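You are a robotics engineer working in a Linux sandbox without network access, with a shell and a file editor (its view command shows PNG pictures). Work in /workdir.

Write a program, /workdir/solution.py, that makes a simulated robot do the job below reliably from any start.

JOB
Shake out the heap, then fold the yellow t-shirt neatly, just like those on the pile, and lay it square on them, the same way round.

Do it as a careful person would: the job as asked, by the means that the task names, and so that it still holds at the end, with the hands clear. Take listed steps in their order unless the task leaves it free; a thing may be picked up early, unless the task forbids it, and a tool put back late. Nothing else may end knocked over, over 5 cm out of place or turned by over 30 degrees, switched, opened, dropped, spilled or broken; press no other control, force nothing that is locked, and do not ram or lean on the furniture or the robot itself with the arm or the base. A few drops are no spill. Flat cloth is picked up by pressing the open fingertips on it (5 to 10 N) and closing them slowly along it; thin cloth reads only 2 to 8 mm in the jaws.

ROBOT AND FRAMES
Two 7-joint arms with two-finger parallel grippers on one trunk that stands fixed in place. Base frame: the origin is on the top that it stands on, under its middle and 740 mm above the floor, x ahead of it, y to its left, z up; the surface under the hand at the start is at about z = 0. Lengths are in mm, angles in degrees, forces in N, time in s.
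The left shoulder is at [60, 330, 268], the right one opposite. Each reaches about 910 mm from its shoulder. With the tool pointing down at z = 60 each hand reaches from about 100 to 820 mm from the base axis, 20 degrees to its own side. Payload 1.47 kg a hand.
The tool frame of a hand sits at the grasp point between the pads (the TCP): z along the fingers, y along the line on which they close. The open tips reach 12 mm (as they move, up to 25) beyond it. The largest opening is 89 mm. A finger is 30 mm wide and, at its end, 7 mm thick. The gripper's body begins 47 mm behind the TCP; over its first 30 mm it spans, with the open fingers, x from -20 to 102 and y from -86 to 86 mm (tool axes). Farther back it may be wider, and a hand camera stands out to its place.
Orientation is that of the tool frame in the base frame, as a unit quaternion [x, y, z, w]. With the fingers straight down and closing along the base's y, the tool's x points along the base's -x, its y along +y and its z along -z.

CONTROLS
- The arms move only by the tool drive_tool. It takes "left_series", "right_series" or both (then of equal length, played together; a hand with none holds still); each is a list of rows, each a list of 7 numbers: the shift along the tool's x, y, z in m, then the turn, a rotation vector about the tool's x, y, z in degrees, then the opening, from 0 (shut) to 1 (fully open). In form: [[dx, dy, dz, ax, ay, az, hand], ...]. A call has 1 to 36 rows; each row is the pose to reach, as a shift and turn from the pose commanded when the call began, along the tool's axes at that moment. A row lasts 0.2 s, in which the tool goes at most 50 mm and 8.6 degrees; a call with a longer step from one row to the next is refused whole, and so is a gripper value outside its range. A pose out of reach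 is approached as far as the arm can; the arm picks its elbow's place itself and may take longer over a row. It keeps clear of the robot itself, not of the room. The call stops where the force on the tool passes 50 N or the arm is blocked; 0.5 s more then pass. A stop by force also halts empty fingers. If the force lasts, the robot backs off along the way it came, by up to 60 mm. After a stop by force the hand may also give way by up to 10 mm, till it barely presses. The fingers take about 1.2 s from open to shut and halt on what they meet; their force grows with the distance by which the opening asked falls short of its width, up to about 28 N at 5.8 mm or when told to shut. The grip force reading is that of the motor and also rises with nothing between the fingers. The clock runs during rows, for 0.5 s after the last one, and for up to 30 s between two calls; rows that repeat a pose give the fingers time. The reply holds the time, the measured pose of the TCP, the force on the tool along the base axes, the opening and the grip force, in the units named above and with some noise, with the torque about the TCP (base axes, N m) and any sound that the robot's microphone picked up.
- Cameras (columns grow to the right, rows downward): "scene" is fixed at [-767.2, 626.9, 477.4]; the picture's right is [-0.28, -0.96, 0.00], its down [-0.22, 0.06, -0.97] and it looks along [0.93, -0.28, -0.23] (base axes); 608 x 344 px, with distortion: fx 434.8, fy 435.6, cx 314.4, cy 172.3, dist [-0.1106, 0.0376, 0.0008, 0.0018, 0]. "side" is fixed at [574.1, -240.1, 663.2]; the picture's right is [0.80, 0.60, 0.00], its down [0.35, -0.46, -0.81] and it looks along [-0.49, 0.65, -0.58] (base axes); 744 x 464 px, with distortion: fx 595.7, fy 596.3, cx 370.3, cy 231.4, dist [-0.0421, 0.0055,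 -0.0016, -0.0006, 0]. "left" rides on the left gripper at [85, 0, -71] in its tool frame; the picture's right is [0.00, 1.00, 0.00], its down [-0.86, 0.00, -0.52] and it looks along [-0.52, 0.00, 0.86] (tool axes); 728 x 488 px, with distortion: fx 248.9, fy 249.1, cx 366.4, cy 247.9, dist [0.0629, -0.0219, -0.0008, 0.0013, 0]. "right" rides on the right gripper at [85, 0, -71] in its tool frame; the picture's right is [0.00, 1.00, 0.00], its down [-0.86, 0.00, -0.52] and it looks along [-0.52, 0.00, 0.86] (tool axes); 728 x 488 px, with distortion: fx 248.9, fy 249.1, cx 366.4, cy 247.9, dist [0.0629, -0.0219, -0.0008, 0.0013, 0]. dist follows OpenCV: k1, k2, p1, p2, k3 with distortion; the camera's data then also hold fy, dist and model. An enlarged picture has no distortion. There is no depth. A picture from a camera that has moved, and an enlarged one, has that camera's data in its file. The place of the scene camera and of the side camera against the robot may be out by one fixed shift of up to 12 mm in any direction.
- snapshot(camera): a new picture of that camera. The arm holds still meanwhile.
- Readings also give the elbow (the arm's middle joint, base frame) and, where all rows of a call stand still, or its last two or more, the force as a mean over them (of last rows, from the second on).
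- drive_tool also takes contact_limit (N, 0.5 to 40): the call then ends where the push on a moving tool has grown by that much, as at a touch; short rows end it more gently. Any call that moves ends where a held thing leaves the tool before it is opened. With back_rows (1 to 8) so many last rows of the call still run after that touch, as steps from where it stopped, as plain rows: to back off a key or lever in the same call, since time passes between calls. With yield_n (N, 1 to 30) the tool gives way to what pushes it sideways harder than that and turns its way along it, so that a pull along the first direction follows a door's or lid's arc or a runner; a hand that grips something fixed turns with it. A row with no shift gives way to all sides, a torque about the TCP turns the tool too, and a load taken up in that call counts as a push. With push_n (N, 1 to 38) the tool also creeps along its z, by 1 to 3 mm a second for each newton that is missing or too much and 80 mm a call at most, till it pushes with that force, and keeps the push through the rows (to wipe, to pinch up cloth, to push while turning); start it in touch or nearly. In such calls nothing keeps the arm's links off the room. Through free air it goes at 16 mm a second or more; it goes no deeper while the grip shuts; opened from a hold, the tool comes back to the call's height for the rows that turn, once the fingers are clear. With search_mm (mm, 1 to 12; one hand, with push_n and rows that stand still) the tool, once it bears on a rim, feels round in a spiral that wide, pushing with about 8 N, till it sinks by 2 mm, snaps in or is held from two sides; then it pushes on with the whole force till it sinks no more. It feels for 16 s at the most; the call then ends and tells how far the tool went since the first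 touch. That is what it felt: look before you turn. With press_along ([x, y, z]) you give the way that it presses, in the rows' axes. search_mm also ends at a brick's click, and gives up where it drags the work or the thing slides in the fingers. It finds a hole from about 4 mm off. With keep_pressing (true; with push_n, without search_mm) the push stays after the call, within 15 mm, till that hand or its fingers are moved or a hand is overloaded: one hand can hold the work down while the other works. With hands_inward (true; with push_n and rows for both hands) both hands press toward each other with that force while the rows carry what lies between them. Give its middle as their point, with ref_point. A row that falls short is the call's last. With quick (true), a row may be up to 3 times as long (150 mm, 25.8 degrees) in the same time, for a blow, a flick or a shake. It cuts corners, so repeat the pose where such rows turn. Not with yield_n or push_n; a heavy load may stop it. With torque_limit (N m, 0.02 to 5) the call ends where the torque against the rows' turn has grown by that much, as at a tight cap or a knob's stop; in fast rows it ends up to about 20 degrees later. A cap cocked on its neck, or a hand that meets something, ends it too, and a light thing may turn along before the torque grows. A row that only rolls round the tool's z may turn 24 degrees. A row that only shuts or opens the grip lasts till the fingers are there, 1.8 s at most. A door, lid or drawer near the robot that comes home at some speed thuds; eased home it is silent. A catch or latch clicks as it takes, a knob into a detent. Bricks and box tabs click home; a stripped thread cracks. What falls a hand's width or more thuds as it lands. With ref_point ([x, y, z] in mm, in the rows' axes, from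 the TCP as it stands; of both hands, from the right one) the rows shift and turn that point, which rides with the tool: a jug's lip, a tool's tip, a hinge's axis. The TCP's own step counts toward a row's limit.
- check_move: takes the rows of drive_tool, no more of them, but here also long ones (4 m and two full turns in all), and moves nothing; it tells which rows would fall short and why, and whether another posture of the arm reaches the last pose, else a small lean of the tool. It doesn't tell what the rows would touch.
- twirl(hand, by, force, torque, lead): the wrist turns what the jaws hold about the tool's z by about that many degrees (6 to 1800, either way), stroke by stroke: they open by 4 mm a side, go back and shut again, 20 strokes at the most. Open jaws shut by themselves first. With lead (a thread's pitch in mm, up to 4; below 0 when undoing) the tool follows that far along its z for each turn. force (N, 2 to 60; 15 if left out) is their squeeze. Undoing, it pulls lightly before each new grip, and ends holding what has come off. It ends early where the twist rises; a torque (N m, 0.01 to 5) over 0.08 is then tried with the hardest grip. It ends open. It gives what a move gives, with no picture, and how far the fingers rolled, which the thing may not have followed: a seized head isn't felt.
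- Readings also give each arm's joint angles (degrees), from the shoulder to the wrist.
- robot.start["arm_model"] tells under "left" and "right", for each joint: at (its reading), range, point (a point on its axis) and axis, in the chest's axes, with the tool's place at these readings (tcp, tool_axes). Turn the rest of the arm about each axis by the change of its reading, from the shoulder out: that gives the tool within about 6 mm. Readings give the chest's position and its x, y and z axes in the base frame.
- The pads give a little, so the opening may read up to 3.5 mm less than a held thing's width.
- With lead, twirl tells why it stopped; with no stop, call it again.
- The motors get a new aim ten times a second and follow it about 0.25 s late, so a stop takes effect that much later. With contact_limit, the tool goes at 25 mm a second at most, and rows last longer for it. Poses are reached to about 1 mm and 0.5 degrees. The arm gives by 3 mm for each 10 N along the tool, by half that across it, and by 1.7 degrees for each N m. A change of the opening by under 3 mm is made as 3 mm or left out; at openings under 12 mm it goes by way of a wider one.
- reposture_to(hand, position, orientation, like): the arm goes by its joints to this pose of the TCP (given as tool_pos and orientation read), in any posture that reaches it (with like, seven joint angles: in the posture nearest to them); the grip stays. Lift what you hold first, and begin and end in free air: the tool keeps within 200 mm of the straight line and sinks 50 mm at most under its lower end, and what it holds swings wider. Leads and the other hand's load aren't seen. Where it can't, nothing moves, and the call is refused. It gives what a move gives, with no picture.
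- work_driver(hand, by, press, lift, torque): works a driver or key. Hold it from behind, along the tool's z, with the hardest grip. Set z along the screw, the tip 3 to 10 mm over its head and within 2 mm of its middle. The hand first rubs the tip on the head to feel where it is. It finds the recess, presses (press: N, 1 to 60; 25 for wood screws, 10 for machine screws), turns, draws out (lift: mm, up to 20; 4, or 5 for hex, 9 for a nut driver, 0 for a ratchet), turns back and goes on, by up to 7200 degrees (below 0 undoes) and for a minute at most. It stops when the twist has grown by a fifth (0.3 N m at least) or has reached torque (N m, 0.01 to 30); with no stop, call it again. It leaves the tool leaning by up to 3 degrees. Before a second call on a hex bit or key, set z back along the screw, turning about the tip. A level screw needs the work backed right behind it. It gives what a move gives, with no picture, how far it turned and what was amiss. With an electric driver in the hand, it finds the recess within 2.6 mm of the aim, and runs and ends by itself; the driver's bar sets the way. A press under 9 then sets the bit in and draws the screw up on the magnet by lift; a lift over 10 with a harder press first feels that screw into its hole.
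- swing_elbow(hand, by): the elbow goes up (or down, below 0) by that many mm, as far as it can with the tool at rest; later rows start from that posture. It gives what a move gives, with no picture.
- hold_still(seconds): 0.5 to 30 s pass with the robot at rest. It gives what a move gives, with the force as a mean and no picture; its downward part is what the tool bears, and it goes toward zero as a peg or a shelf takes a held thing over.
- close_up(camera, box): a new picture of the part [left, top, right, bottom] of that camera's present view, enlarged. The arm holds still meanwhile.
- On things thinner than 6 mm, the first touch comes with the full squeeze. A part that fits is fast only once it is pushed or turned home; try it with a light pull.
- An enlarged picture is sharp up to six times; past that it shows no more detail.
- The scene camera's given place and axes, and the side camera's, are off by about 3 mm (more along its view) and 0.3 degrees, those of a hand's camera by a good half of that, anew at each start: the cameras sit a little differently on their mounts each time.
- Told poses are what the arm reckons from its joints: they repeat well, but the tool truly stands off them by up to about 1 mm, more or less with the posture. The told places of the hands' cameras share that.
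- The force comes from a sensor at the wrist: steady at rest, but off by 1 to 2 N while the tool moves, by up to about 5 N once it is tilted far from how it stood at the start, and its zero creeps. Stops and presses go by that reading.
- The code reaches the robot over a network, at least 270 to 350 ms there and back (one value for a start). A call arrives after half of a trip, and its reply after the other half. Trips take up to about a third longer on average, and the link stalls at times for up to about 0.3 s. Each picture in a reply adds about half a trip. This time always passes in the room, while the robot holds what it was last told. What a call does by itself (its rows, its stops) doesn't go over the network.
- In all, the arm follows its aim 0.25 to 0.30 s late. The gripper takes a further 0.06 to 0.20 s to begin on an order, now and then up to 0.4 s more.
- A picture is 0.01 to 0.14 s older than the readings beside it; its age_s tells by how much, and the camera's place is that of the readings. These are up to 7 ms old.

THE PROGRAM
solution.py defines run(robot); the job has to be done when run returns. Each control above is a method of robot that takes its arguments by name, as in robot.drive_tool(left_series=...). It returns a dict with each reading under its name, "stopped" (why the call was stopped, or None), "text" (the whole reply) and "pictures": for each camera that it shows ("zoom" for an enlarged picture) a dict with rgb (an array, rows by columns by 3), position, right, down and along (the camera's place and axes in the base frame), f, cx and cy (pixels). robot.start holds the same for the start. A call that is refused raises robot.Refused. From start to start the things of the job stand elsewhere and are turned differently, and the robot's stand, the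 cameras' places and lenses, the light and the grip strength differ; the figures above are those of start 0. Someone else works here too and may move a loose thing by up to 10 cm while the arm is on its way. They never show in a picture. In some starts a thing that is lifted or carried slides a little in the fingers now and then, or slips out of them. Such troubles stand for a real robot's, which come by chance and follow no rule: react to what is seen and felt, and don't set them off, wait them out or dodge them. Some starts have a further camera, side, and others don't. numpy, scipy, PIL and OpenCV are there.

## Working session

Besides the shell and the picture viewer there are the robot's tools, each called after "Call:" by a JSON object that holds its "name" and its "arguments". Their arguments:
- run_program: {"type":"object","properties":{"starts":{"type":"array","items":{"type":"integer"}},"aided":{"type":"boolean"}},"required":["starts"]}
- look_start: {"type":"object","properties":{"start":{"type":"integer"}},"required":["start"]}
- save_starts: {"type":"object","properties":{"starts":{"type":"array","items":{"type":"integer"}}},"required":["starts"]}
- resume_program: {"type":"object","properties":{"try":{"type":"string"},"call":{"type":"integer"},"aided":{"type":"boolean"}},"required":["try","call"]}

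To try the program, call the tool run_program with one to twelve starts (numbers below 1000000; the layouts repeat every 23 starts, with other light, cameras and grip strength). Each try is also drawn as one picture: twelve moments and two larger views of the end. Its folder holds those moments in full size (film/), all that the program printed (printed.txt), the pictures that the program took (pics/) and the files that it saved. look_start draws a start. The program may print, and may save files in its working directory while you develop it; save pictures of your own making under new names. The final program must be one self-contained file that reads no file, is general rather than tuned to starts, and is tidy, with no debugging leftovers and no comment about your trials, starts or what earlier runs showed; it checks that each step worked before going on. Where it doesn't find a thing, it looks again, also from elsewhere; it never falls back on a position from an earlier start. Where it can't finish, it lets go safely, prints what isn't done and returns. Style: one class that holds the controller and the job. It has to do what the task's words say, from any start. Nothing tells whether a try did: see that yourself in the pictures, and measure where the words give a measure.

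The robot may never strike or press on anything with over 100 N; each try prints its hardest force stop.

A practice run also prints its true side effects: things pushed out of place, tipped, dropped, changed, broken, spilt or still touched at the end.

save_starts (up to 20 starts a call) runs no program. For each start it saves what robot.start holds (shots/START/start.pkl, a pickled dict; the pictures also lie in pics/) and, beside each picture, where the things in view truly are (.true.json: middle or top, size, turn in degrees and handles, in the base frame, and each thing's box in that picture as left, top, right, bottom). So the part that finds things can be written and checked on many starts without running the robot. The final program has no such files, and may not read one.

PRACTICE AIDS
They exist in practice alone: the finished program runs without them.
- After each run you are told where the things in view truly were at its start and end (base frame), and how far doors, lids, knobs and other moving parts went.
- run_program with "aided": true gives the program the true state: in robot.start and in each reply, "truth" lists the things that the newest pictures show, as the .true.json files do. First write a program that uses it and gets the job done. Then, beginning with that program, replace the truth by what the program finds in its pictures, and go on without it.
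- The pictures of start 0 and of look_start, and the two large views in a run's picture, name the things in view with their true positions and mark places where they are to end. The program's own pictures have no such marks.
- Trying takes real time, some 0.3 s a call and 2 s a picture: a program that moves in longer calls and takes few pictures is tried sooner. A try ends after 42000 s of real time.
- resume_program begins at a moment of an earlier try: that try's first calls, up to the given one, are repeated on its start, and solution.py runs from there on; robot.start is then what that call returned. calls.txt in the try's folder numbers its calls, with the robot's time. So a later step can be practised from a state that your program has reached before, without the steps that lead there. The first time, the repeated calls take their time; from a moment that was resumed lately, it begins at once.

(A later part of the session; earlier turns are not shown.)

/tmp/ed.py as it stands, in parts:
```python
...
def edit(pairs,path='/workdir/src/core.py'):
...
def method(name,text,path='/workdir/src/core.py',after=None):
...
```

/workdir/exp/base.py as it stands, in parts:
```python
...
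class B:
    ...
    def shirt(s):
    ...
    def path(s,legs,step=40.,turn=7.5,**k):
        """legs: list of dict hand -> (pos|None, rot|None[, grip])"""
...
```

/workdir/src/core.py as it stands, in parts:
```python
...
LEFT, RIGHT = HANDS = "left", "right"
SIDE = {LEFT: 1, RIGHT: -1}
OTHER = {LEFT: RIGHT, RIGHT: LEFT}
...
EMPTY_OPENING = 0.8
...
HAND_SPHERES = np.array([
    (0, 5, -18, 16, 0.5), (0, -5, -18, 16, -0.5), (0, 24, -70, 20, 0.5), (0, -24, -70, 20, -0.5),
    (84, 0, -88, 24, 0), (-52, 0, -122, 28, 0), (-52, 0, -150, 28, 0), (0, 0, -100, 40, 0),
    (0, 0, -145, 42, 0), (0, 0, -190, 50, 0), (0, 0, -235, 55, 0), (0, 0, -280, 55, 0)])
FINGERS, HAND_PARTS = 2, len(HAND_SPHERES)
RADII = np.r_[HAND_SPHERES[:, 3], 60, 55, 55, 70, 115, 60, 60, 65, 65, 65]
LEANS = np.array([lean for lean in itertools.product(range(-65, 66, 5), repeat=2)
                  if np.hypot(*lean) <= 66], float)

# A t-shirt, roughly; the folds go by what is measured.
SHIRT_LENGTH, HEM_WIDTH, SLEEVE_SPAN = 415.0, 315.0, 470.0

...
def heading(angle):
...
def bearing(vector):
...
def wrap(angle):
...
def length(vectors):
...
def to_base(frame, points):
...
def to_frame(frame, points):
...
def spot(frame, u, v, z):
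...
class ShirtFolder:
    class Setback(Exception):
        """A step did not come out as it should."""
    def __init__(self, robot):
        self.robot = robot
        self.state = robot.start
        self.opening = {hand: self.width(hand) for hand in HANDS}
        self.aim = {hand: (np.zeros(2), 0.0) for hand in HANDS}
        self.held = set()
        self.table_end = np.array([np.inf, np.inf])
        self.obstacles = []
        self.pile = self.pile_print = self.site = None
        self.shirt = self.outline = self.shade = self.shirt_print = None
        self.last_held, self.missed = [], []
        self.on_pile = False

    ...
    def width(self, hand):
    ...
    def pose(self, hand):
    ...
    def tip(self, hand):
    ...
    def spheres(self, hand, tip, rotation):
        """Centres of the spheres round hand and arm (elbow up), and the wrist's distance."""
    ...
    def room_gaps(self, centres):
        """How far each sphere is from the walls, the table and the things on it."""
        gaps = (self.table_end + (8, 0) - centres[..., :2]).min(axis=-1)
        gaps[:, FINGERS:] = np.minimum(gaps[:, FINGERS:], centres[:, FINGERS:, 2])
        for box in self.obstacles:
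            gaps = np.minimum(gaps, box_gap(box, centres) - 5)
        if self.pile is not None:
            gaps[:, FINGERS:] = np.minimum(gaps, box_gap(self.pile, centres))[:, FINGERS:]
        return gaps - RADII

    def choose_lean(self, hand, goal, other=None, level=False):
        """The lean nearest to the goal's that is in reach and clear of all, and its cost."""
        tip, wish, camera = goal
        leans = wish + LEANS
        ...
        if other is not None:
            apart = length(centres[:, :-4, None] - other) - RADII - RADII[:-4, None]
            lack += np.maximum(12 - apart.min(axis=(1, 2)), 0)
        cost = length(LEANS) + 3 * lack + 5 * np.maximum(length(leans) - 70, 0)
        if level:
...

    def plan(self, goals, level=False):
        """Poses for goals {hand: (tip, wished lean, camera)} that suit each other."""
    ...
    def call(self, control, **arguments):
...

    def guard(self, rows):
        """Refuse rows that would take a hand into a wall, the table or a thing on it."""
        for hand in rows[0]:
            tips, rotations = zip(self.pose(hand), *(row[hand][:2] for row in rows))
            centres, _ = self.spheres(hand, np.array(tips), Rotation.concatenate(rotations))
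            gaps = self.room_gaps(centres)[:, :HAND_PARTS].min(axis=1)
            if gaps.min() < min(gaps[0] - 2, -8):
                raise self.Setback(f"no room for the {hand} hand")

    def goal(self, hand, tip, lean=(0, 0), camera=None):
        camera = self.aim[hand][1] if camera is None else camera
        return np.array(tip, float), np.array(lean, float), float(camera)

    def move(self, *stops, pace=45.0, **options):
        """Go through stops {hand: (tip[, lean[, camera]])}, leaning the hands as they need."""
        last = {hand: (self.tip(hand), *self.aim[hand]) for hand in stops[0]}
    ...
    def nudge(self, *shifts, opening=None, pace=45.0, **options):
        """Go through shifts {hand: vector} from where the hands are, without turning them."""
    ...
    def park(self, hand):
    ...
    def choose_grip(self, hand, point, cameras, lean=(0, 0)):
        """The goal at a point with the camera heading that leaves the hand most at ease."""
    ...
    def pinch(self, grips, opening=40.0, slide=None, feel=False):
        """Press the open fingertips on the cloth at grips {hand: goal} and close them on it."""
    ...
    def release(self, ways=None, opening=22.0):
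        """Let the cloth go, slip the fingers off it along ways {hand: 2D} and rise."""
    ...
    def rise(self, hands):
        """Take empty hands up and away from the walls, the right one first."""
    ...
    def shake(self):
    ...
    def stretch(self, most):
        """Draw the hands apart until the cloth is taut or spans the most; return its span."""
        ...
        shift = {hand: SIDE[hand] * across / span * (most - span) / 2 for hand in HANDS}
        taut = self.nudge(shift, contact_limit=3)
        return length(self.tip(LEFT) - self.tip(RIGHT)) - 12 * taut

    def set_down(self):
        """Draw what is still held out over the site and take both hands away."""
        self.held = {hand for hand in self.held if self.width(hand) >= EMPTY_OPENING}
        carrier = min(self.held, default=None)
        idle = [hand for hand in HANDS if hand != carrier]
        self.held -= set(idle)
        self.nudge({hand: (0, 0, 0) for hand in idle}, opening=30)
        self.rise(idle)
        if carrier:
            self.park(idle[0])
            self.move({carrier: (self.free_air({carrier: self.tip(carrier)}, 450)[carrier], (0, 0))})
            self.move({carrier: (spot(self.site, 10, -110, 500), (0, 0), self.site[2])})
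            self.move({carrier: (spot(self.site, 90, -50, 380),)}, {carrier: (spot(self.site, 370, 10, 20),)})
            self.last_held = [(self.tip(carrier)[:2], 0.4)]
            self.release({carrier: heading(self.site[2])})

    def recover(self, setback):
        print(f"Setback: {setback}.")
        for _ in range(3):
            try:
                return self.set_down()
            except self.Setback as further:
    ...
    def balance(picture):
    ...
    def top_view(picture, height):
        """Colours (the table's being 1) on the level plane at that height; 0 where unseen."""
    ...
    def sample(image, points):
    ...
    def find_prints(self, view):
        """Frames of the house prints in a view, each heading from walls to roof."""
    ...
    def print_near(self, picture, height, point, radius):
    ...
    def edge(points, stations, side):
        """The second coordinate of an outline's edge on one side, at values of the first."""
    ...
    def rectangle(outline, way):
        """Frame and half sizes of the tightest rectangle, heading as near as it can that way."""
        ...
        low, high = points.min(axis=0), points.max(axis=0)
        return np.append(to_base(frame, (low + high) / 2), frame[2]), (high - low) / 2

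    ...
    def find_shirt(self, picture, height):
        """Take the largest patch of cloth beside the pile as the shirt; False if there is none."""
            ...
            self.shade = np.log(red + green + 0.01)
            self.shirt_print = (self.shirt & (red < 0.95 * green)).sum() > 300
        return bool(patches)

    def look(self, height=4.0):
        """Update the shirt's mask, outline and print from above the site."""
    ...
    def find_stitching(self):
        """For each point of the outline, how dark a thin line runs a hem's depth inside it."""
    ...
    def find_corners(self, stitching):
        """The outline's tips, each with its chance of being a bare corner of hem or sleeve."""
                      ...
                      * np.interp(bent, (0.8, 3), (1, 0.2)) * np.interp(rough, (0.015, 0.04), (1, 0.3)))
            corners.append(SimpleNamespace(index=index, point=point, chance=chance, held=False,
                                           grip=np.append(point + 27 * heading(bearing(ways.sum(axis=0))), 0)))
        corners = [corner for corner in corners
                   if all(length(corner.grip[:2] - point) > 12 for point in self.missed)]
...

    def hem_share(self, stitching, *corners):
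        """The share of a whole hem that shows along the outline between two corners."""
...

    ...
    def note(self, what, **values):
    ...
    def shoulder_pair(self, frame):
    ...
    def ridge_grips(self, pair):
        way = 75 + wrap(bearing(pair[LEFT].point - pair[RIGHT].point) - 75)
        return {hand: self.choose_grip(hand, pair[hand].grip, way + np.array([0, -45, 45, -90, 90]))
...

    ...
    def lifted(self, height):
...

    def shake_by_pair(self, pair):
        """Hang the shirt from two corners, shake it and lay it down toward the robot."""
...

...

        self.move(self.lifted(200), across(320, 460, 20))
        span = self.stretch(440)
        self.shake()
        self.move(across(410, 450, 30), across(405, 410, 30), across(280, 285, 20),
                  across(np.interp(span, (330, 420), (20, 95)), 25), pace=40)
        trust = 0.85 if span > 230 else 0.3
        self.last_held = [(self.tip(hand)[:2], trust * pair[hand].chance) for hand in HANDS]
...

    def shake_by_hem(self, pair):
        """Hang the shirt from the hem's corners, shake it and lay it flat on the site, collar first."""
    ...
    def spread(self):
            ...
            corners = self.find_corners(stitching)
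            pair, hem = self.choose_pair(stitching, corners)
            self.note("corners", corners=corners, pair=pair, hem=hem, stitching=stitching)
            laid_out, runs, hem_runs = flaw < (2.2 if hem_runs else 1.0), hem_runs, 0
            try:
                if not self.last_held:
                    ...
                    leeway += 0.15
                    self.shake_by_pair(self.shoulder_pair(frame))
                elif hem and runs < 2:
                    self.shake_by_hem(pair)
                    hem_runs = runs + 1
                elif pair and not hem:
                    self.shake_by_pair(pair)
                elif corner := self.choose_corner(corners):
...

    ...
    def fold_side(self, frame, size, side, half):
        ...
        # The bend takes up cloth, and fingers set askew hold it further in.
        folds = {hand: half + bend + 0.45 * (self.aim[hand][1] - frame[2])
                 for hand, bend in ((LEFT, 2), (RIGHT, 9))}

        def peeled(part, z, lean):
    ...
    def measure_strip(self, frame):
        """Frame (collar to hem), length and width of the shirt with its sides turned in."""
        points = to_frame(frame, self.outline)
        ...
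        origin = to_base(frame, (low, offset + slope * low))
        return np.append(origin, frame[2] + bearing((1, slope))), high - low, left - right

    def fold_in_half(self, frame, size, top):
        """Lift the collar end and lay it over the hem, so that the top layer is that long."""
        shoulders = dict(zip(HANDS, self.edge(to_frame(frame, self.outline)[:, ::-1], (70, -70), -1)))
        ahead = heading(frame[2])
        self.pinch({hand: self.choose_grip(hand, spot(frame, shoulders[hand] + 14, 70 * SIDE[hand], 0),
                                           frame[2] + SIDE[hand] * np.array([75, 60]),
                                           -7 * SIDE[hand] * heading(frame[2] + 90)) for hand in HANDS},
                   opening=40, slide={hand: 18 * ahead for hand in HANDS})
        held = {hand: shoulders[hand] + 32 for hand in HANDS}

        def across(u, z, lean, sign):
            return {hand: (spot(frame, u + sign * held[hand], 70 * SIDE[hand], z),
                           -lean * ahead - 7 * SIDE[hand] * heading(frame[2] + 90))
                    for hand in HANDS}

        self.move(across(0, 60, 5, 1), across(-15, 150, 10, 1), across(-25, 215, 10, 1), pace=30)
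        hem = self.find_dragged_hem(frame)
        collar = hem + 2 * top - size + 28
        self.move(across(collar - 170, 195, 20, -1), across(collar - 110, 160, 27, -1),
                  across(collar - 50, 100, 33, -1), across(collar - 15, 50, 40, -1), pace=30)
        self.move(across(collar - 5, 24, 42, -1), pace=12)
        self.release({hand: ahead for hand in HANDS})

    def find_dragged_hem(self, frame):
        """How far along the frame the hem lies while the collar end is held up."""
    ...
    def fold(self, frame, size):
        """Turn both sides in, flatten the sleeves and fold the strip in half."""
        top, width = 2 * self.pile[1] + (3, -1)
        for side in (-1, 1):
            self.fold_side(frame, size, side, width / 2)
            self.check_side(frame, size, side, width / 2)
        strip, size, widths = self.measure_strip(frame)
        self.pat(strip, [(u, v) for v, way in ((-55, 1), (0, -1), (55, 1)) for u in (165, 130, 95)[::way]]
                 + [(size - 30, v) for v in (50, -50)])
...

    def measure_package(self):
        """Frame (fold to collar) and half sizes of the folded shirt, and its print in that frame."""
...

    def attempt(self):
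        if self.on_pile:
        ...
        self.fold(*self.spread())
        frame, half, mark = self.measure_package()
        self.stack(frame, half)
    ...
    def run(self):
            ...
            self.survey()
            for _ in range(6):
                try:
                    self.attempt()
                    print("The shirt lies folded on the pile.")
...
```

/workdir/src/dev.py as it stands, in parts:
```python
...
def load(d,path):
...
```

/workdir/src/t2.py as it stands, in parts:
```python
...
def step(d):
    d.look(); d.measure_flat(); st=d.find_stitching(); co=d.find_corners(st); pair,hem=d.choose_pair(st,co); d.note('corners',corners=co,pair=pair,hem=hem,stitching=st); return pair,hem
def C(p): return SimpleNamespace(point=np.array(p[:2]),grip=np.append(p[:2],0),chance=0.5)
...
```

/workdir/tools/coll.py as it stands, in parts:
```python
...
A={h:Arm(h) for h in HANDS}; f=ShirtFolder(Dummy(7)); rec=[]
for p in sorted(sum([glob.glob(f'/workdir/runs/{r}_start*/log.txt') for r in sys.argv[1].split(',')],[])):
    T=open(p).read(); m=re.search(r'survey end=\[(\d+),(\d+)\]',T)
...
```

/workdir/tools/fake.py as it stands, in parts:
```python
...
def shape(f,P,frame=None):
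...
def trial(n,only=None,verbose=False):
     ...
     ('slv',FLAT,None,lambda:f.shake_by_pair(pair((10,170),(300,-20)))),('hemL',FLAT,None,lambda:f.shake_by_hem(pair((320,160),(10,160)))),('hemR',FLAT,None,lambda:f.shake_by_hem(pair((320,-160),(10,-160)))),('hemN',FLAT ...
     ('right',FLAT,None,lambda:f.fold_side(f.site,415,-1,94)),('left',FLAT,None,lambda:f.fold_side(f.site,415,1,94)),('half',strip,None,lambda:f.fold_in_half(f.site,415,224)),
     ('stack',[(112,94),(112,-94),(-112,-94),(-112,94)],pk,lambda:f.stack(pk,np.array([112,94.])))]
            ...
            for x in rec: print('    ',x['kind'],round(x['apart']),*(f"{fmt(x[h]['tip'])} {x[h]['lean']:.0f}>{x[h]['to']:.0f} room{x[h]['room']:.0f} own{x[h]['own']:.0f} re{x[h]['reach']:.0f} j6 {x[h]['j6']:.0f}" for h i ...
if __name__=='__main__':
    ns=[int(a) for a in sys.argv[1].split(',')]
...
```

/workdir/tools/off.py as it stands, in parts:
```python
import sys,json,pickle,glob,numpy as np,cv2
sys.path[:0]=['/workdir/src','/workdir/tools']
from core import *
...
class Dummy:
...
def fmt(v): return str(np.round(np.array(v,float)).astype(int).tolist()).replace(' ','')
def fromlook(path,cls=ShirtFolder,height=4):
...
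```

```bash
cd /workdir && for s in 2 3 5 7 10; do grep -B4 'drive_tool !! the cloth slipped' runs/042_start$s/log.txt | sed -E 's/\[-?[0-9]+(,-?[0-9]+){6}\]//g; s/^\[[^]]*\] *//; s/stopped in row ([0-9]+).*/stop\1/; s/t[0-9]+ //g; s/drive//' | cut -c1-90 | grep -v '^#' | tail -4 | tr '\n' '|'; echo; done; for s in 1 5 14 19 10 12; do echo == $s; grep -A0 '# flat' runs/042_start$s/log.txt | awk '{m=0;t="";for(i=9;i<=NF;i++){split($i,a,"="); if(a[2]+0>m)m=a[2]+0; if(a[2]+0>0.9)t=t" "$i} if(m<2.6)print NR+1,$7,$8,t}'; done
```

```text
l[647,279,11]F4 w36.4 r[493,130,7]F0 w35.6     |l[648,279,10]F8 w4.0 r[496,132,4]F7 w4.0    push_n |l[529,338,456]F0 w3.6 r[560,130,452]F1 w3.6     |l[522,381,457]F1 w3.6 r[567,87,451]F0 w0.0   _tool !! the cloth slipped from the right han|
l[548,87,8]F8 w3.2 r[284,-66,4]F8 w4.4    push_n |l[495,291,455]F0 w2.3 r[564,-7,454]F0 w4.0     |l[485,341,456]F0 w1.6 r[576,-58,454]F1 w4.0    contact_limit stop2|l[484,340,456]F0 w0.0 r[575,-57,453]F1 w4.0   _tool !! the cloth slipped from the left han|
l[258,271,11]F1 w36.1 r[301,51,12]F1 w35.7     |l[259,271,9]F8 w3.0 r[302,54,7]F7 w6.8    push_n |l[516,350,455]F1 w2.7 r[563,133,453]F2 w6.1     |l[512,362,456]F1 w2.7 r[565,122,453]F1 w0.0   _tool !! the cloth slipped from the right ha|
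l[383,297,95]F0 w36.0 r[388,70,95]F0 w35.6     |l[382,297,8]F1 w36.0 r[389,71,8]F3 w36.0     |l[385,297,4]F8 w5.2 r[389,72,7]F8 w1.6    push_n |l[508,356,454]F1 w3.2 r[565,138,455]F1 w0.0   _tool !! the cloth slipped from the right ha|
l[591,423,7]F1 w35.6 r[260,266,7]F1 w36.0     |l[593,423,3]F9 w4.7 r[260,269,4]F7 w4.3    push_n |l[501,526,455]F0 w4.7 r[564,165,453]F2 w4.3     |l[497,550,455]F1 w0.0 r[568,142,453]F1 w4.0   _tool !! the cloth slipped from the left han|
== 1
3   
5   
7   
9   
11   
13   
14 length=421.7 crease=4.5  skew=1.3 slope=1.1
15   
16 length=408.2 crease=6.8  skew=1.4 slope=1.2
17   
19   
21   
23   
24 length=414.0 crease=15.7  hem=1.6 sides=1.2 slope=1.8
25   
27   
28 length=428.7 crease=2.9 
== 5
3   
5   
7   
9   
11   
13   
14 length=413.5 crease=12.7  neck=1.5
15   
16 length=401.3 crease=7.9  hem=1.8 sleeves=1.4
17   
18 length=425.5 crease=3.3  hem=1.0
19   
21   
23   
25   
27   
== 14
3   
5   
7   
9   
11   
13   
14 length=410.4 crease=13.0 
15   
17   
19   
21   
23   
25   
== 19
3   
5   
7   
9   
11   
13   
15   
17   
18 length=379.4 crease=6.4  size=1.4 skew=1.9 slope=2.4
19   
21   
23   
25   
26 length=395.5 crease=4.8 
27   
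28 length=398.4 crease=12.7  hem=1.7 slope=1.9 sleeves=1.8
== 10
3   
5   
7   
9   
11   
13   
15   
17   
19   
21   
23   
25   
26 length=397.8 crease=20.1 
== 12
3   
5   
7   
9   
11   
13   
15   
17   
19   
21   
23   
25   
26 length=414.8 crease=12.3 
```

```bash
cd /workdir && python3 tools/rows.py 042 1,5,14,19,10,12 -6 6 250
```

```text
(no output)
```

View /workdir/viz/a.jpg

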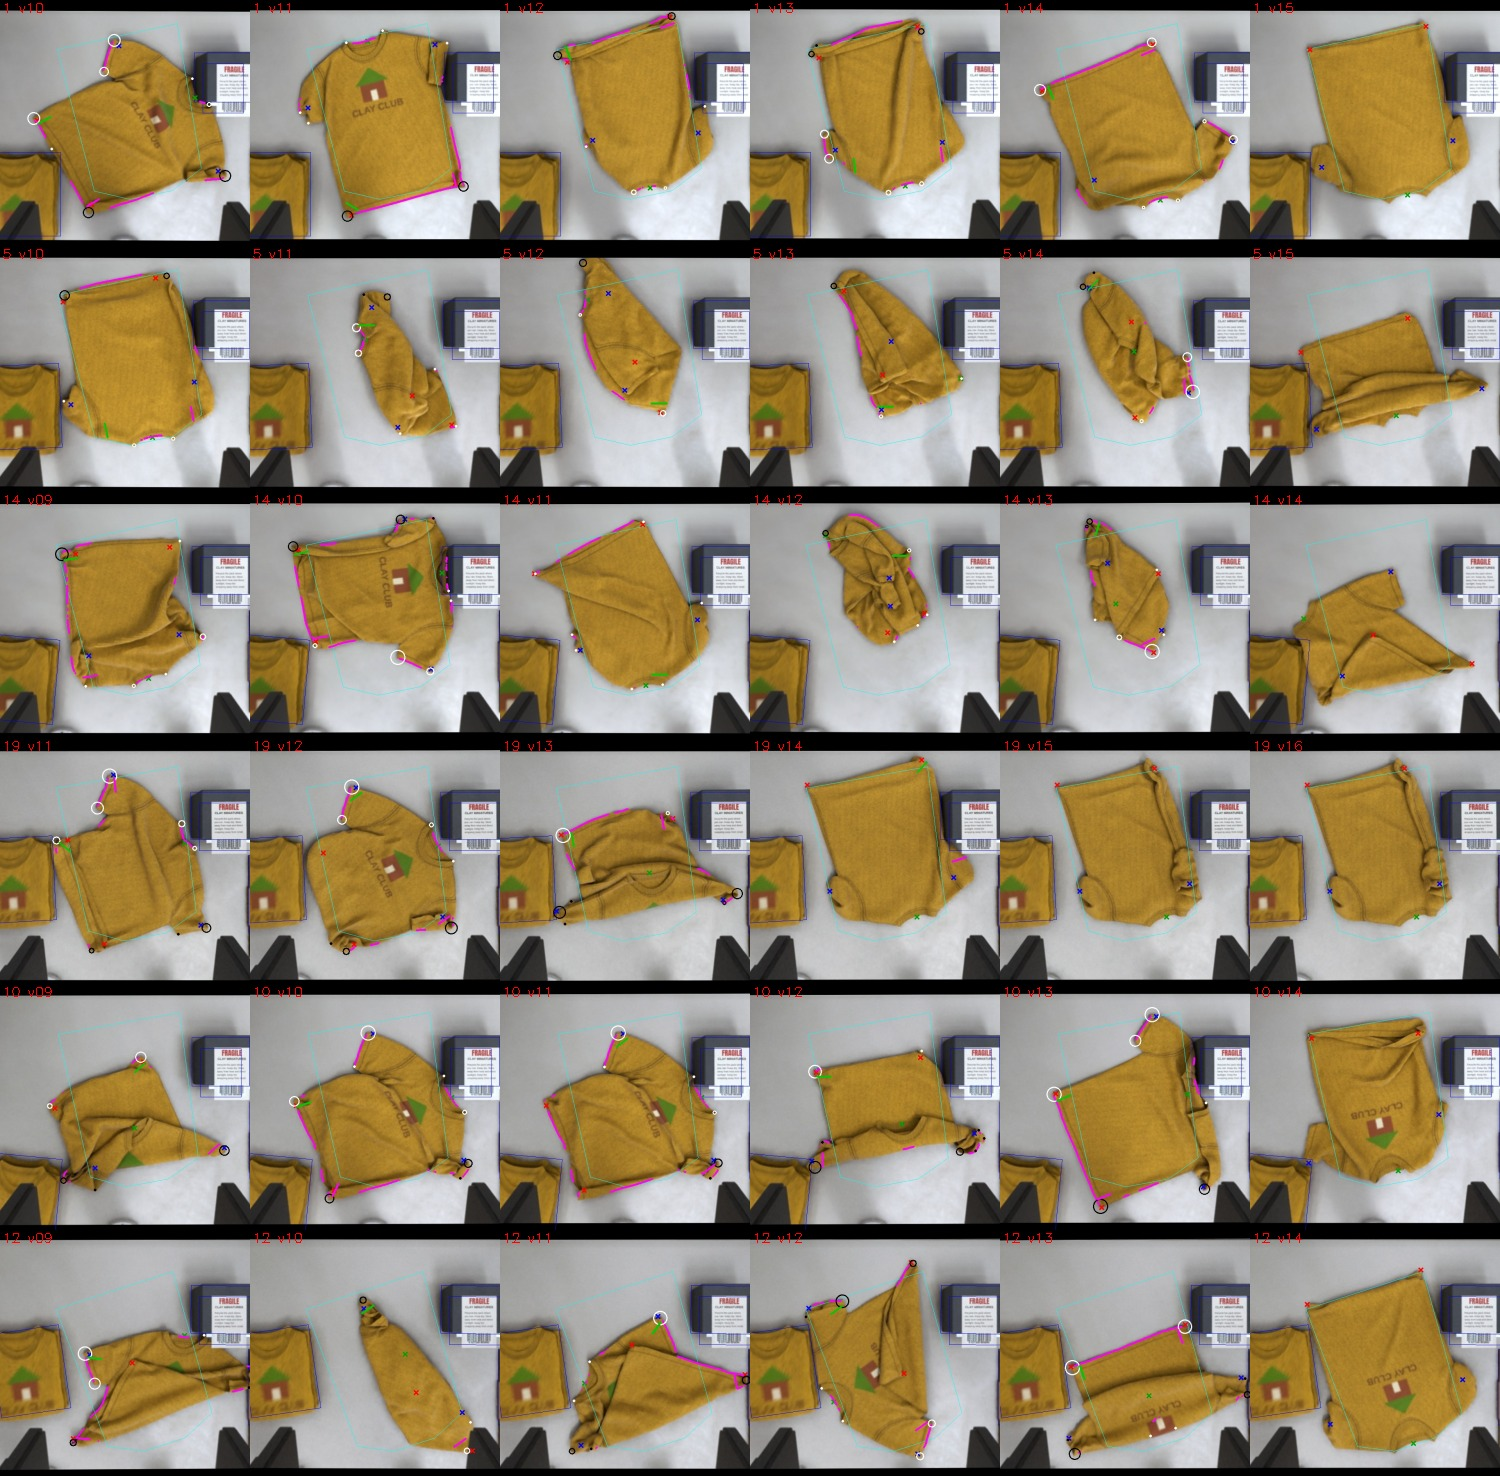

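```bash
cd /workdir && cat tools/off.py | head -20; cat > tools/looks.py <<'E'
import sys,re,glob,pickle,os,json; sys.path.insert(0,'/workdir/tools')
from off import *
def looks(runs):
    """yield (name, folder with the look loaded, true own corners, open, next action)"""
    for p in sorted(sum([glob.glob(f'/workdir/runs/{r}_start*/log.txt') for r in runs],[])):
        T=open(p).read(); d=os.path.dirname(p)
        for m in re.finditer(r'# look (v\d+_look)[^\n]*\n(?:[^\n]*truepile[^\n]*\n)?[^\n]*# truth own=(\S+) neck=(\S+) open=(\S+)[^\n]*\n(?:[^\n]*truepile[^\n]*\n)?([^\n]*)',T):
            if '# flat' not in m.group(5) or not os.path.exists(f'{d}/{m.group(1)}.pkl'): continue
            q=pickle.load(open(f'{d}/{m.group(1)}.pkl','rb')); f=ShirtFolder(Dummy(7))
            f.pile,f.site,f.obstacles,f.table_end,f.pile_print,f.last_held=q['pile'],q['site'],q['obst'],q['end'],q['pp'],q.get('held',[])
            f.follow_pile=lambda *a,**k:None; f.picture=f.balance(q)
            if f.find_shirt(f.picture,4): yield d.split('/')[-1].replace('_start','s')+m.group(1)[:3],f,np.array(json.loads(m.group(2)),float),float(m.group(4))
if __name__=='__main__':
    out=[]
    for name,f,own,op in looks(sys.argv[1].split(',')):
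        v=f.top_view(f.picture,4); st=f.find_stitching()
        out.append(dict(name=name,own=own,open=op,outline=f.outline,stitch=st,corners=f.find_corners(st),site=f.site,held=f.last_held,prints=[m for m in f.find_prints(v) if f.sample(f.shirt.astype(float),m[None,:2])[0]>.5],
          im=cv2.imencode('.jpg',np.clip(v*170,0,255).astype(np.uint8)[:,:,::-1])[1],env=(f.pile,f.obstacles,f.table_end)))
    pickle.dump(out,open('/workdir/exp/looks.pkl','wb')); print(len(out))
E
ls -d runs/0[23]*_start*/ | sed -E 's/runs.([0-9]+).*/\1/' | uniq -c | awk '$1>3{printf "%s(%s) ",$2,$1}'; time python3 tools/looks.py 042,043,029; python3 -c "
import pickle;q=pickle.load(open('runs/042_start0/v03_look.pkl','rb'));print(q['rgb'].shape,q['f'])"
```

```text
import sys,json,pickle,glob,numpy as np,cv2
sys.path[:0]=['/workdir/src','/workdir/tools']
from core import *
import core
class Dummy:
    class Refused(Exception): pass
    def __init__(s,n=7): s.start=pickle.load(open(f'/workdir/shots/{n}/start.pkl','rb'))
def pic(path):
    c=json.load(open(path[:-4]+'.json')); c['rgb']=cv2.imread(path)[:,:,::-1].copy(); return ShirtFolder.balance(c)
def fmt(v): return str(np.round(np.array(v,float)).astype(int).tolist()).replace(' ','')
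def fromlook(path,cls=ShirtFolder,height=4):
    p=pickle.load(open(path,'rb')); f=cls(Dummy()); f.pile,f.site,f.obstacles,f.table_end,f.pile_print=p['pile'],p['site'],p['obst'],p['end'],p['pp']
    f.photograph=lambda *a,**k: f.balance(p); f.note=lambda w,**v: print('  ',w,{k:fmt(a) for k,a in v.items()}); f.picture=f.look(height); return f
027(4) 029(12) 166
(485, 728, 3) 382.5
real	0m35.133s
user	0m36.654s
sys	0m1.007s
```

```bash
cd /workdir && cat > tools/hemf.py <<'E'
import sys; sys.path.insert(0,'/workdir/tools')
from off import *
L=pickle.load(open('/workdir/exp/looks.pkl','rb')); rows=[]
for s in L:
    O=s['outline']; n=len(O); own=s['own'][:2,:2]; seen=False
    for a,b in itertools.permutations(s['corners'],2):
        steps=(b.index-a.index)%n; span=length(a.point-b.point)
        if not 215<span<350 or steps>1.3*span: continue
        fr=np.append((a.point+b.point)/2,bearing(b.point-a.point)); P=to_frame(fr,O)
        if P[:,1].mean()<0: P[:,1]*=-1; sg=-1
        else: sg=1
        run=(a.index+np.arange(steps))%n
        bow=np.abs(P[run,1]).max(); st=(s['stitch'][run]>0.04).mean()
        sides=[]
        for c,w in ((a,-1),(b,1)):
            Q=P[(c.index+w*np.arange(10,200))%n]; off=np.abs(Q[:,0]-w*span/2+w*0.05*Q[:,1])
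            sides.append((off<8+0.2*Q[:,1]).mean())
        pr=[(to_frame(fr,m[:2])*(1,sg),wrap((m[2]-fr[2])*sg-90)) for m in s['prints']]
        err=min(length(np.array([a.point,b.point])-o).max() for o in (own,own[::-1]))
        rows.append((err,s['name'],span,bow,st,min(sides),max(sides),P[:,1].max(),np.abs(P[:,0]).max(),min(a.chance,b.chance),max(a.chance,b.chance),pr))
pickle.dump(rows,open('/workdir/exp/hemf.pkl','wb'))
from scipy.optimize import minimize
def feat(r): return [1,min(abs(r[2]-312),80)/40,min(r[3],50)/20,r[4],r[5],r[6],max(r[7]-440,0)/30,max(r[8]-240,0)/50,r[9],r[10],sum(abs(abs(p[1])-90)<45 for p in r[11])]
R=[r for r in rows if r[0]<45 or r[0]>90]; X=np.array([feat(r) for r in R]); y=np.array([r[0]<45 for r in R]); print(len(rows),len(R),y.sum())
w=minimize(lambda w:np.logaddexp(0,-(2*y-1)*(X@w)).sum()+0.05*w[1:]@w[1:],np.zeros(X.shape[1])).x; print(dict(zip('1 span bow st smin smax len wide cmin cmax across'.split(),w.round(1).tolist())))
for r in rows:
    z=np.dot(feat(r),w)
    if (r[0]<45 and z<1) or (r[0]>=45 and z>-1): print(r[1],'err%d z%.1f span%d bow%d st%.1f s%.1f/%.1f len%d'%(r[0],z,*r[2:8]),fmt([[*p[0],p[1]] for p in r[11]]))
E
python3 tools/hemf.py
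```

```text
659 643 66
{'1': -3.4, 'span': -0.9, 'bow': -3.2, 'st': 8.1, 'smin': 3.0, 'smax': 3.2, 'len': -1.3, 'wide': 0.9, 'cmin': 0.8, 'cmax': 0.1, 'across': -2.5}
042s0v09 err197 z0.8 span335 bow28 st0.4 s0.8/1.0 len386 []
042s0v15 err43 z0.4 span239 bow12 st0.5 s0.1/0.9 len424 []
042s1v05 err95 z-0.4 span269 bow38 st0.7 s0.1/1.0 len421 []
042s1v06 err262 z-0.1 span313 bow27 st0.2 s1.0/1.0 len434 []
042s1v06 err326 z-0.4 span295 bow17 st0.2 s0.1/1.0 len331 []
042s1v06 err51 z0.2 span224 bow7 st0.3 s0.2/0.7 len334 []
042s1v06 err19 z-4.4 span254 bow39 st0.3 s0.2/0.9 len332 []
042s1v10 err22 z-0.9 span277 bow25 st0.4 s0.1/1.0 len406 [[18,290,7]]
042s1v13 err21 z0.6 span287 bow36 st0.6 s0.8/0.9 len387 []
042s10v09 err14 z0.0 span264 bow16 st0.1 s0.9/0.9 len314 []
042s10v12 err16 z-0.5 span277 bow3 st0.1 s0.1/1.0 len280 []
042s12v04 err331 z-0.5 span215 bow9 st0.0 s0.9/0.9 len343 []
042s12v05 err365 z-0.5 span255 bow8 st0.1 s0.0/0.9 len368 []
042s12v06 err365 z-0.9 span260 bow7 st0.1 s0.0/0.9 len368 []
042s14v09 err35 z0.9 span304 bow20 st0.2 s1.0/1.0 len355 []
042s14v09 err338 z2.1 span342 bow24 st0.5 s1.0/1.0 len317 []
042s19v08 err19 z-1.4 span269 bow21 st0.4 s0.1/0.7 len232 []
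042s19v10 err52 z4.6 span299 bow5 st0.3 s1.0/1.0 len384 []
042s19v10 err300 z-0.9 span276 bow19 st0.2 s0.3/1.0 len363 []
042s19v11 err37 z-0.6 span295 bow23 st0.1 s0.8/1.0 len331 []
042s19v11 err294 z-1.0 span274 bow18 st0.2 s0.0/0.9 len338 []
042s19v13 err18 z-0.2 span274 bow31 st0.6 s0.2/1.0 len255 []
042s19v14 err17 z-0.9 span286 bow8 st0.0 s0.3/1.0 len401 []
042s19v16 err29 z-1.9 span241 bow11 st0.0 s0.5/1.0 len408 []
042s3v08 err38 z0.2 span318 bow23 st0.1 s1.0/1.0 len407 []
042s3v08 err27 z0.0 span277 bow2 st0.1 s0.1/1.0 len422 []
042s3v14 err28 z-1.5 span216 bow26 st0.7 s0.0/0.2 len223 []
042s4v06 err141 z-0.1 span275 bow14 st0.2 s0.2/1.0 len379 []
042s7v08 err50 z2.7 span288 bow8 st0.3 s0.7/1.0 len364 []
042s7v14 err203 z-0.4 span223 bow9 st0.0 s1.0/1.0 len209 [[9,82,-4]]
042s7v16 err9 z-2.8 span226 bow23 st0.2 s0.3/1.0 len347 [[30,261,-14]]
042s9v07 err22 z-1.1 span273 bow13 st0.1 s0.2/1.0 len421 []
042s9v11 err48 z-0.3 span215 bow22 st0.3 s1.0/1.0 len194 [[-2,113,-177]]
```

```bash
cd /workdir && cat tools/ed.py && cat > /tmp/e.py <<'EOF'
import sys; sys.path.insert(0,'/workdir/tools')
from ed import *
edit([
('''RADII = np.r_[HAND_SPHERES[:, 3], 60, 55, 55, 70, 115, 60, 60, 65, 65, 65]
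''','''RADII = np.r_[HAND_SPHERES[:, 3], 60, 55, 55, 70, 115, 60, 60, 65, 65, 65]
ELBOW = RADII.argmax()
ARM_MARGINS = np.where(np.arange(len(RADII)) < HAND_PARTS, 12, 28)
'''),
('SHIRT_LENGTH, HEM_WIDTH, SLEEVE_SPAN = 415.0, 315.0, 470.0','SHIRT_LENGTH, HEM_WIDTH, HEM_TO_PRINT = 415.0, 315.0, 290.0'),
('''        gaps = (self.table_end + (8, 0) - centres[..., :2]).min(axis=-1)
''','''        gaps = (self.table_end + (8, 0) - centres[..., :2]).min(axis=-1)
        gaps[:, ELBOW] -= 25
'''),
('''            lack += np.maximum(12 - apart.min(axis=(1, 2)), 0)
''','''            lack += (np.maximum(ARM_MARGINS, ARM_MARGINS[:-4, None]) - apart).max(axis=(1, 2)).clip(0)
'''),
('''        self.shirt = self.outline = self.shade = self.shirt_print = None
''','''        self.shirt = self.outline = self.shade = self.shirt_print = self.prints = None
'''),
('''            self.shirt_print = (self.shirt & (red < 0.95 * green)).sum() > 300
''','''            self.shirt_print = (self.shirt & (red < 0.95 * green)).sum() > 300
            self.prints = self.find_prints(view * self.shirt[..., None])
'''),
('taut = self.nudge(shift, contact_limit=3)','taut = self.nudge(shift, pace=3, contact_limit=2.5)'),
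('return length(self.tip(LEFT) - self.tip(RIGHT)) - 12 * taut','return length(self.tip(LEFT) - self.tip(RIGHT)) - 10 * taut'),
('def shake_by_pair(self, pair):','def shake_by_pair(self, pair, most=440):'),
('''        span = self.stretch(440)
        self.shake()
        self.move(across(410, 450, 30), across(405, 410, 30), across(280, 285, 20),
                  across(np.interp(span, (330, 420), (20, 95)), 25), pace=40)
''','''        span = self.stretch(most)
        self.shake()
        self.move(across(410, 450, 30), across(405, 410, 30), pace=40)
        self.call("swing_elbow", hand=LEFT, by=30)
        self.move(across(280, 285, 20), across(np.interp(span, (330, 420), (20, 95)), 25), pace=40)
'''),
('''        folds = {hand: half + bend + 0.45 * (self.aim[hand][1] - frame[2])
                 for hand, bend in ((LEFT, 2), (RIGHT, 9))}
''','''        folds = {hand: half + bend + askew * (self.aim[hand][1] - frame[2])
                 for hand, bend, askew in ((LEFT, 1, 0.1), (RIGHT, -2, 0.55))}
'''),
('''        top, width = 2 * self.pile[1] + (3, -1)
''','''        top, width = 2 * self.pile[1] + (8, 9)
'''),
('''        strip, size, widths = self.measure_strip(frame)
''','''        strip, size = self.measure_strip(frame)
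'''),
('''"""Frame (collar to hem), length and width of the shirt with its sides turned in."""''','''"""Frame (collar to hem) and length of the shirt with its sides turned in."""'''),
('''high - low, left - right''','''high - low'''),
('''            corners.append(SimpleNamespace(index=index, point=point, chance=chance, held=False,
                                           grip=np.append(point + 27 * heading(bearing(ways.sum(axis=0))), 0)))
''','''            grip = np.append(point + 24 * heading(bearing(ways.sum(axis=0))), 0)
            corners.append(SimpleNamespace(index=index, point=point, grip=grip, chance=chance, held=False))
'''),
])
method('guard','''    def guard(self, rows):
        """Refuse rows that would take a hand into the other, a wall, the table or a thing on it."""
        parts = {}
        for hand in HANDS:
            tips, rotations = zip(self.pose(hand), *(row[hand][:2] for row in rows if hand in row))
            centres, _ = self.spheres(hand, np.array(tips), Rotation.concatenate(rotations))
            gaps = self.room_gaps(centres)[:, :HAND_PARTS].min(axis=1)
            if gaps.min() < min(gaps[0] - 2, -8):
                raise self.Setback(f"no room for the {hand} hand")
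            parts[hand] = centres[:, :HAND_PARTS]
        gaps = length(parts[LEFT][:, :, None] - parts[RIGHT][:, None]) - RADII[:HAND_PARTS]
        gaps = (gaps.min(axis=2) - RADII[:HAND_PARTS]).min(axis=1)
        if gaps.min() < min(gaps[0] - 2, -4):
            raise self.Setback("the hands would meet")
''')
method('set_down','''    def set_down(self):
        """Draw what is still held out over the site and take both hands away."""
        self.held = {hand for hand in self.held if self.width(hand) >= EMPTY_OPENING}
        carrier = min(self.held, default=None)
        idle = [hand for hand in HANDS if hand != carrier]
        self.held -= set(idle)
        self.nudge({hand: (0, 0, 0) for hand in idle}, opening=30)
        if carrier == RIGHT:
            self.move(self.lifted(max(self.tip(RIGHT)[2], 150)),
                      {RIGHT: (spot(self.site, 60, -180, 480), (0, 0), self.site[2])})
        self.rise(idle)
        if carrier:
            self.park(idle[0])
            aside = -70 * (carrier == RIGHT)
            self.move(self.lifted(max(self.tip(carrier)[2], 150)),
                      {carrier: (spot(self.site, 10, aside - 110, 500), (0, 0), self.site[2])})
            self.move({carrier: (spot(self.site, 90, aside - 50, 380),)},
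                      {carrier: (spot(self.site, 370, aside + 10, 20),)})
            self.last_held = [(self.tip(carrier)[:2], 0.4)]
            self.release({carrier: heading(self.site[2])})
''')
method('hem_share','''    def hem_odds(self, stitching, first, second):
        """Log odds that the outline from one corner on to another is the hem; whether it is face up."""
        count = len(self.outline)
        run = (first.index + np.arange((second.index - first.index) % count)) % count
        span = length(second.point - first.point)
        if not 215 < span < 350 or len(run) > 1.3 * span:
            return -np.inf, False
        frame = np.append((first.point + second.point) / 2, bearing(second.point - first.point) + 90)
        points = to_frame(frame, self.outline)
        odds = (8 * (stitching[run] > 0.04).mean() - np.abs(points[run, 0]).max() / 6.5
                - abs(span - HEM_WIDTH) / 45 - 3)
        for corner, way in ((first, -1), (second, 1)):
            u, v = points[(corner.index + way * np.arange(10, 200)) % count].T
            odds += 3 * (np.abs(span / 2 + way * v - u / 20) < 8 + u / 5).mean()
        face_up = False
        for mark in self.prints:
            along = heading(mark[2] - frame[2])[0]
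            in_place = length(to_frame(frame, mark[:2]) - (HEM_TO_PRINT, 0)) < 60
            odds += 2.5 * (along > 0.9 and in_place) - 3 * (abs(along) < 0.7)
            face_up = along > 0.7
        return odds, face_up
''')
method('choose_pair','''    def pair_effort(self, pair):
        """How hard it is for both hands together to take a pair {hand: corner}."""
        if abs(wrap(bearing(pair[LEFT].point - pair[RIGHT].point) - 80)) > 105:
            return np.inf
        grips = self.ridge_grips(pair)
        poses = self.plan(grips, level=True)
        return max(self.choose_lean(hand, grips[hand], self.spheres(other, *poses[other])[0][0], True)[1]
                   for hand, other in OTHER.items())

    def choose_hem(self, stitching, corners):
        """The hem's corners {hand: corner} if they show, so that the shirt lands on its face if it can."""
        rated = [(*self.hem_odds(stitching, *ends), ends) for ends in itertools.permutations(corners, 2)]
        odds, face_up, ends = max(rated, key=lambda rating: rating[0], default=(-np.inf, False, None))
        self.note("hem odds", odds=max(odds, -9), up=face_up)
        if odds < -0.7:
            return None
        ends = ends if face_up else ends[::-1]
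        pairs = dict(zip(HANDS, ends)), dict(zip(HANDS, ends[::-1]))
        return next((pair for pair in pairs if self.pair_effort(pair) < 110), None)

    def choose_pair(self, corners):
        """The two corners {hand: corner} best to hang the shirt from, if any."""
        held = [corner for corner in corners if corner.held]
        if len(self.last_held) == 1 and held:
            lowest = max(corners, key=lambda corner: length(corner.point - held[0].point))
            if length(lowest.point - held[0].point) > SHIRT_LENGTH:
                lowest.chance = max(lowest.chance, 0.35)
        best = 0.0, None
        for left, right in itertools.permutations(corners, 2):
            span = length(left.point - right.point)
            worse, better = sorted((left.chance, right.chance))
            if span < 200 or worse < 0.3 or left.held and right.held:
                continue
            pair = {LEFT: left, RIGHT: right}
            effort = self.pair_effort(pair)
            score = worse + better / 3 - (span > 400) / 4 - (effort / 90)**2
            if score > best[0] and effort < 100:
                best = score, pair
        return best[1]
''')
edit([('way = 75 + wrap(bearing(pair[LEFT].point - pair[RIGHT].point) - 75)','way = 80 + wrap(bearing(pair[LEFT].point - pair[RIGHT].point) - 80)'),
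('''            pair, hem = self.choose_pair(stitching, corners)
            self.note("corners", corners=corners, pair=pair, hem=hem, stitching=stitching)
            laid_out, runs, hem_runs = flaw < (2.2 if hem_runs else 1.0), hem_runs, 0
''','''            self.note("corners", corners=corners, hem="", stitching=stitching)
            laid_out, runs, hem_runs = flaw < (2.2 if hem_runs else 1.0), hem_runs, 0
'''),
('''                    self.shake_by_pair(self.shoulder_pair(frame))
                elif hem and runs < 2:
                    self.shake_by_hem(pair)
                    hem_runs = runs + 1
                elif pair and not hem:
''','''                    self.shake_by_pair(self.shoulder_pair(frame), most=0)
                elif runs < 2 and (pair := self.choose_hem(stitching, corners)):
                    self.shake_by_hem(pair)
                    hem_runs = runs + 1
                elif pair := self.choose_pair(corners):
''')])
method('fold_in_half','''    def fold_in_half(self, frame, size, top):
        """Lift the collar end with both flaps and lay it over the hem, so that the top layer is that long."""
        points = to_frame(frame, self.outline)
        ahead = heading(frame[2])
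        inward = {hand: -side * heading(frame[2] + 90) for hand, side in SIDE.items()}
        grips = {}
        for hand, side in SIDE.items():
            u, v = points[(side * points[:, 1] - 0.9 * points[:, 0]).argmax()]
            grips[hand] = self.choose_grip(hand, spot(frame, u + 9, side * max(side * v - 12, 66), 0),
                                           frame[2] + side * np.array([70, 55]), 7 * inward[hand])
        self.pinch(grips, opening=46, slide={hand: 21 * ahead for hand in HANDS})
        holds = {hand: to_frame(frame, self.tip(hand)[:2]) for hand in HANDS}

        def across(collar, z, lean, way):
            return {hand: (spot(frame, collar + way * u, v, z), 7 * inward[hand] - lean * ahead)
                    for hand, (u, v) in holds.items()}

        self.move(across(-10, 60, 5, 1), across(-28, 140, 10, 1), across(-38, 200, 10, 1), pace=30)
        collar = self.find_dragged_hem(frame) + 2 * top - size + 36
        self.move(across(collar - 160, 180, 20, -1), across(collar - 102, 148, 27, -1),
                  across(collar - 46, 94, 33, -1), across(collar - 14, 50, 40, -1), pace=30)
        self.move(across(collar - 5, 24, 42, -1), pace=12)
        self.release({hand: ahead for hand in HANDS})
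''')
method('measure_package','''    def square_up(self, outline, way):
        """Frame and half sizes of a folded shirt by the run of its sides, and how far anything juts."""
        frame, half = self.rectangle(outline, way)
        for _ in range(3):
            points = to_frame(frame, outline)
            along, across = np.linspace(-0.75, 0.55, 12) * half[0], np.linspace(-0.6, 0.6, 9) * half[1]
            left, right = (self.edge(points, along, side) for side in (1, -1))
            near = self.edge(points[:, ::-1], across, -1)
            tilt = (np.polyfit(along, left + right, 1)[0] - np.polyfit(across, near, 1)[0]) / 3
            low, high = np.median([near[:9], right[1:10]], axis=1), np.array([points[:, 0].max(), np.median(left)])
            frame = np.append(to_base(frame, (low + high) / 2), frame[2] + bearing((1, tilt)))
            half = (high - low) / 2
        return frame, half, (np.abs(to_frame(frame, outline)) - half).max()

    def measure_package(self, leeway):
        """Frame (fold to collar) and half sizes of the folded shirt, and its print in that frame."""
        picture = self.look(height=12)
        mark = self.print_near(picture, 22, self.outline.mean(axis=0), 80)
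        if mark is None:
            raise self.Setback("the folded shirt does not show its print")
        frame, half, jut = self.square_up(self.outline, mark[2])
        mark = np.append(to_frame(frame, mark[:2]), wrap(mark[2] - frame[2]))
        misfit = 2 * (half - self.pile[1]) - (15, 12)
        flaws = dict(length=abs(misfit[0]) / 20, width=abs(misfit[1]) / 21, jut=jut / 15,
                     fill=(1 - self.shirt.sum() / (4 * half.prod())) / 0.13,
                     middle=abs(mark[1]) / 18, turn=abs(mark[2]) / 11)
        self.note("package", frame=frame, size=2 * half, mark=mark, **flaws)
        if max(flaws.values()) > leeway:
            raise self.Setback("the shirt is not folded like those on the pile")
        return frame, half, mark
'''.replace('''            low, high = np.median([near[:9], right[1:10]], axis=1), np.array([points[:, 0].max(), np.median(left)])
''','''            low = np.array([np.median(near), np.median(right)])
            high = np.array([points[:, 0].max(), np.median(left)])
'''))
edit([('def attempt(self):','def attempt(self, leeway):'),('self.measure_package()','self.measure_package(leeway)'),
('''            for _ in range(6):
                try:
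                    self.attempt()''','''            for leeway in np.linspace(1, 1.5, 6):
                try:
                    self.attempt(leeway)''')])
EOF
python3 /tmp/e.py && cat > /tmp/t.py <<'E'
import sys; sys.path.insert(0,'/workdir/tools')
from looks import *
import time
tp=fp=fn=0; t=time.time()
for name,f,own,op in looks(['042']):
    st=f.find_stitching(); co=f.find_corners(st); N={}; f.note=lambda w,**v:N.update(v); pair=f.choose_hem(st,co)
    best=min((min(length(np.array([a.point,b.point])-o).max() for o in (own[:2,:2],own[1::-1,:2])) for a,b in itertools.permutations(co,2) if length(a.point-b.point)>215),default=999)
    if pair:
        e=min(length(np.array([pair[h].point for h in HANDS])-o).max() for o in (own[:2,:2],own[1::-1,:2]))
        if e<55: tp+=1
        else: fp+=1; print('FP',name,round(e),round(N['odds'],1),end='; ')
    elif best<35: fn+=1; print('miss',name,round(N['odds'],1),end='; ')
print('\n',tp,fp,fn,time.time()-t)
for p in ('0/v19','4/v12','7/v13','3/v11','9/v10'):
    f=fromlook(f'/workdir/runs/042_start{p}_look.pkl',height=12); f.note=lambda w,**v:print(p,{k:np.round(a,1).tolist() for k,a in v.items() if k!='frame'})
    try: f.measure_package(1)
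    except f.Setback: pass
E
python3 /tmp/t.py; python3 tools/fake.py 0,5,12,19 | cut -c1-190
```

```text
import re
def edit(pairs,path='/workdir/src/core.py'):
    s=open(path).read()
    for a,b in pairs:
        assert s.count(a)==1,(s.count(a),a)
        s=s.replace(a,b)
    open(path,'w').write(s)
def method(name,text,path='/workdir/src/core.py',after=None):
    s=open(path).read()
    pat=lambda n: re.search(r'^(    @staticmethod\n)?    def '+n+r'\(.*?(?=^    def |^    @static|^    # -----|^\S)',s,re.S|re.M)
    m=pat(name); text=text.strip('\n')+'\n\n' if text.strip() else ''
    if m:
        if s[m.end()]!=' ': text+='\n'
        s=s[:m.start()]+text+s[m.end():]
    else: m=pat(after); s=s[:m.end()]+text+s[m.end():]
    open(path,'w').write(s)
FP 042s0v09 197 0.9; FP 042s1v06 262 0.1; miss 042s10v05 5.1; miss 042s10v12 -0.7; miss 042s10v14 7.7; FP 042s14v09 339 2.3; miss 042s19v08 -1.9; miss 042s19v13 -0.8; miss 042s19v14 -1.2; miss 042s19v16 -1.9; miss 042s3v14 -2.5; FP 042s4v06 142 -0.7; FP 042s7v14 204 -0.4; miss 042s7v16 -0.9; miss 042s9v07 -1.5; 
 50 5 10 39.73894190788269
0/v19 {'size': [225.9, 231.0], 'mark': [-24.5, -1.4, 7.8], 'length': 0.2, 'width': 1.9, 'jut': 1.7, 'fill': 0.7, 'middle': 0.1, 'turn': 0.7}
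4/v12 {'size': [219.0, 206.8], 'mark': [-18.6, -9.4, -3.4], 'length': 0.5, 'width': 0.8, 'jut': 1.5, 'fill': 0.5, 'middle': 0.5, 'turn': 0.3}
7/v13 {'size': [220.1, 207.0], 'mark': [-17.6, -1.5, 1.0], 'length': 0.4, 'width': 0.8, 'jut': 1.3, 'fill': 0.5, 'middle': 0.1, 'turn': 0.1}
3/v11 {'size': [208.8, 222.7], 'mark': [-22.7, -1.8, -13.6], 'length': 1.1, 'width': 1.5, 'jut': 2.1, 'fill': 0.3, 'middle': 0.1, 'turn': 1.2}
9/v10 {'size': [212.4, 201.7], 'mark': [-25.2, -8.3, 2.7], 'length': 0.8, 'width': 0.6, 'jut': 0.8, 'fill': 0.4, 'middle': 0.5, 'turn': 0.2}
0 site [220,265,10] pile [235,574,8]
 heap  21s cpu0.4 apart 332 room   3 own  84 reach 187-622 lean 15 j6  22 j7  36 p  0/ 0 | room   3 own 192 reach 371-371 lean  0 j6  83 j7   6 p  0/ 0 
 tip   22s cpu0.4 apart 310 room   3 own 229 reach 397-597 lean 20 j6  16 j7  55 p  0/ 0 | room   3 own 192 reach 371-371 lean  0 j6  83 j7   6 p  0/ 0 Traceback (most recent call last):
  File "/workdir/tools/fake.py", line 72, in <module>
    else: trial(n,sys.argv[2].split(',') if len(sys.argv)>2 and sys.argv[2]!='all' else None,len(sys.argv)>3)
          ~~~~~^^^^^^^^^^^^^^^^^^^^^^^^^^^^^^^^^^^^^^^^^^^^^^^^^^^^^^^^^^^^^^^^^^^^^^^^^^^^^^^^^^^^^^^^^^^^^^
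  File "/workdir/tools/fake.py", line 61, in trial
    try: act()
         ~~~^^
  File "/workdir/tools/fake.py", line 54, in <lambda>
    acts=[('heap',[(90,90),(-90,90),(-90,-90),(90,-90)],c,lambda:f.shake_heap(f.heap_middle())),('tip',FLAT,None,lambda:f.shake_by_corner(pair((380,20),(0,0))[LEFT])),('diag',FLAT,None,lambda:f.shake_by_pair(pair((440,55),(-20,-60)))),
                                                                                                                                                                                                ~~~~~~~~~~~~~~~^^^^^^^^^^^^^^^^^^^^^^^^^^
  File "/workdir/src/core.py", line 913, in shake_by_pair
    self.call("swing_elbow", hand=LEFT, by=30)
    ~~~~~~~~~^^^^^^^^^^^^^^^^^^^^^^^^^^^^^^^^^
  File "/workdir/src/core.py", line 198, in call
    reply = getattr(self.robot, control)(**arguments)
            ~~~~~~~^^^^^^^^^^^^^^^^^^^^^
AttributeError: 'Fake' object has no attribute 'swing_elbow'
```

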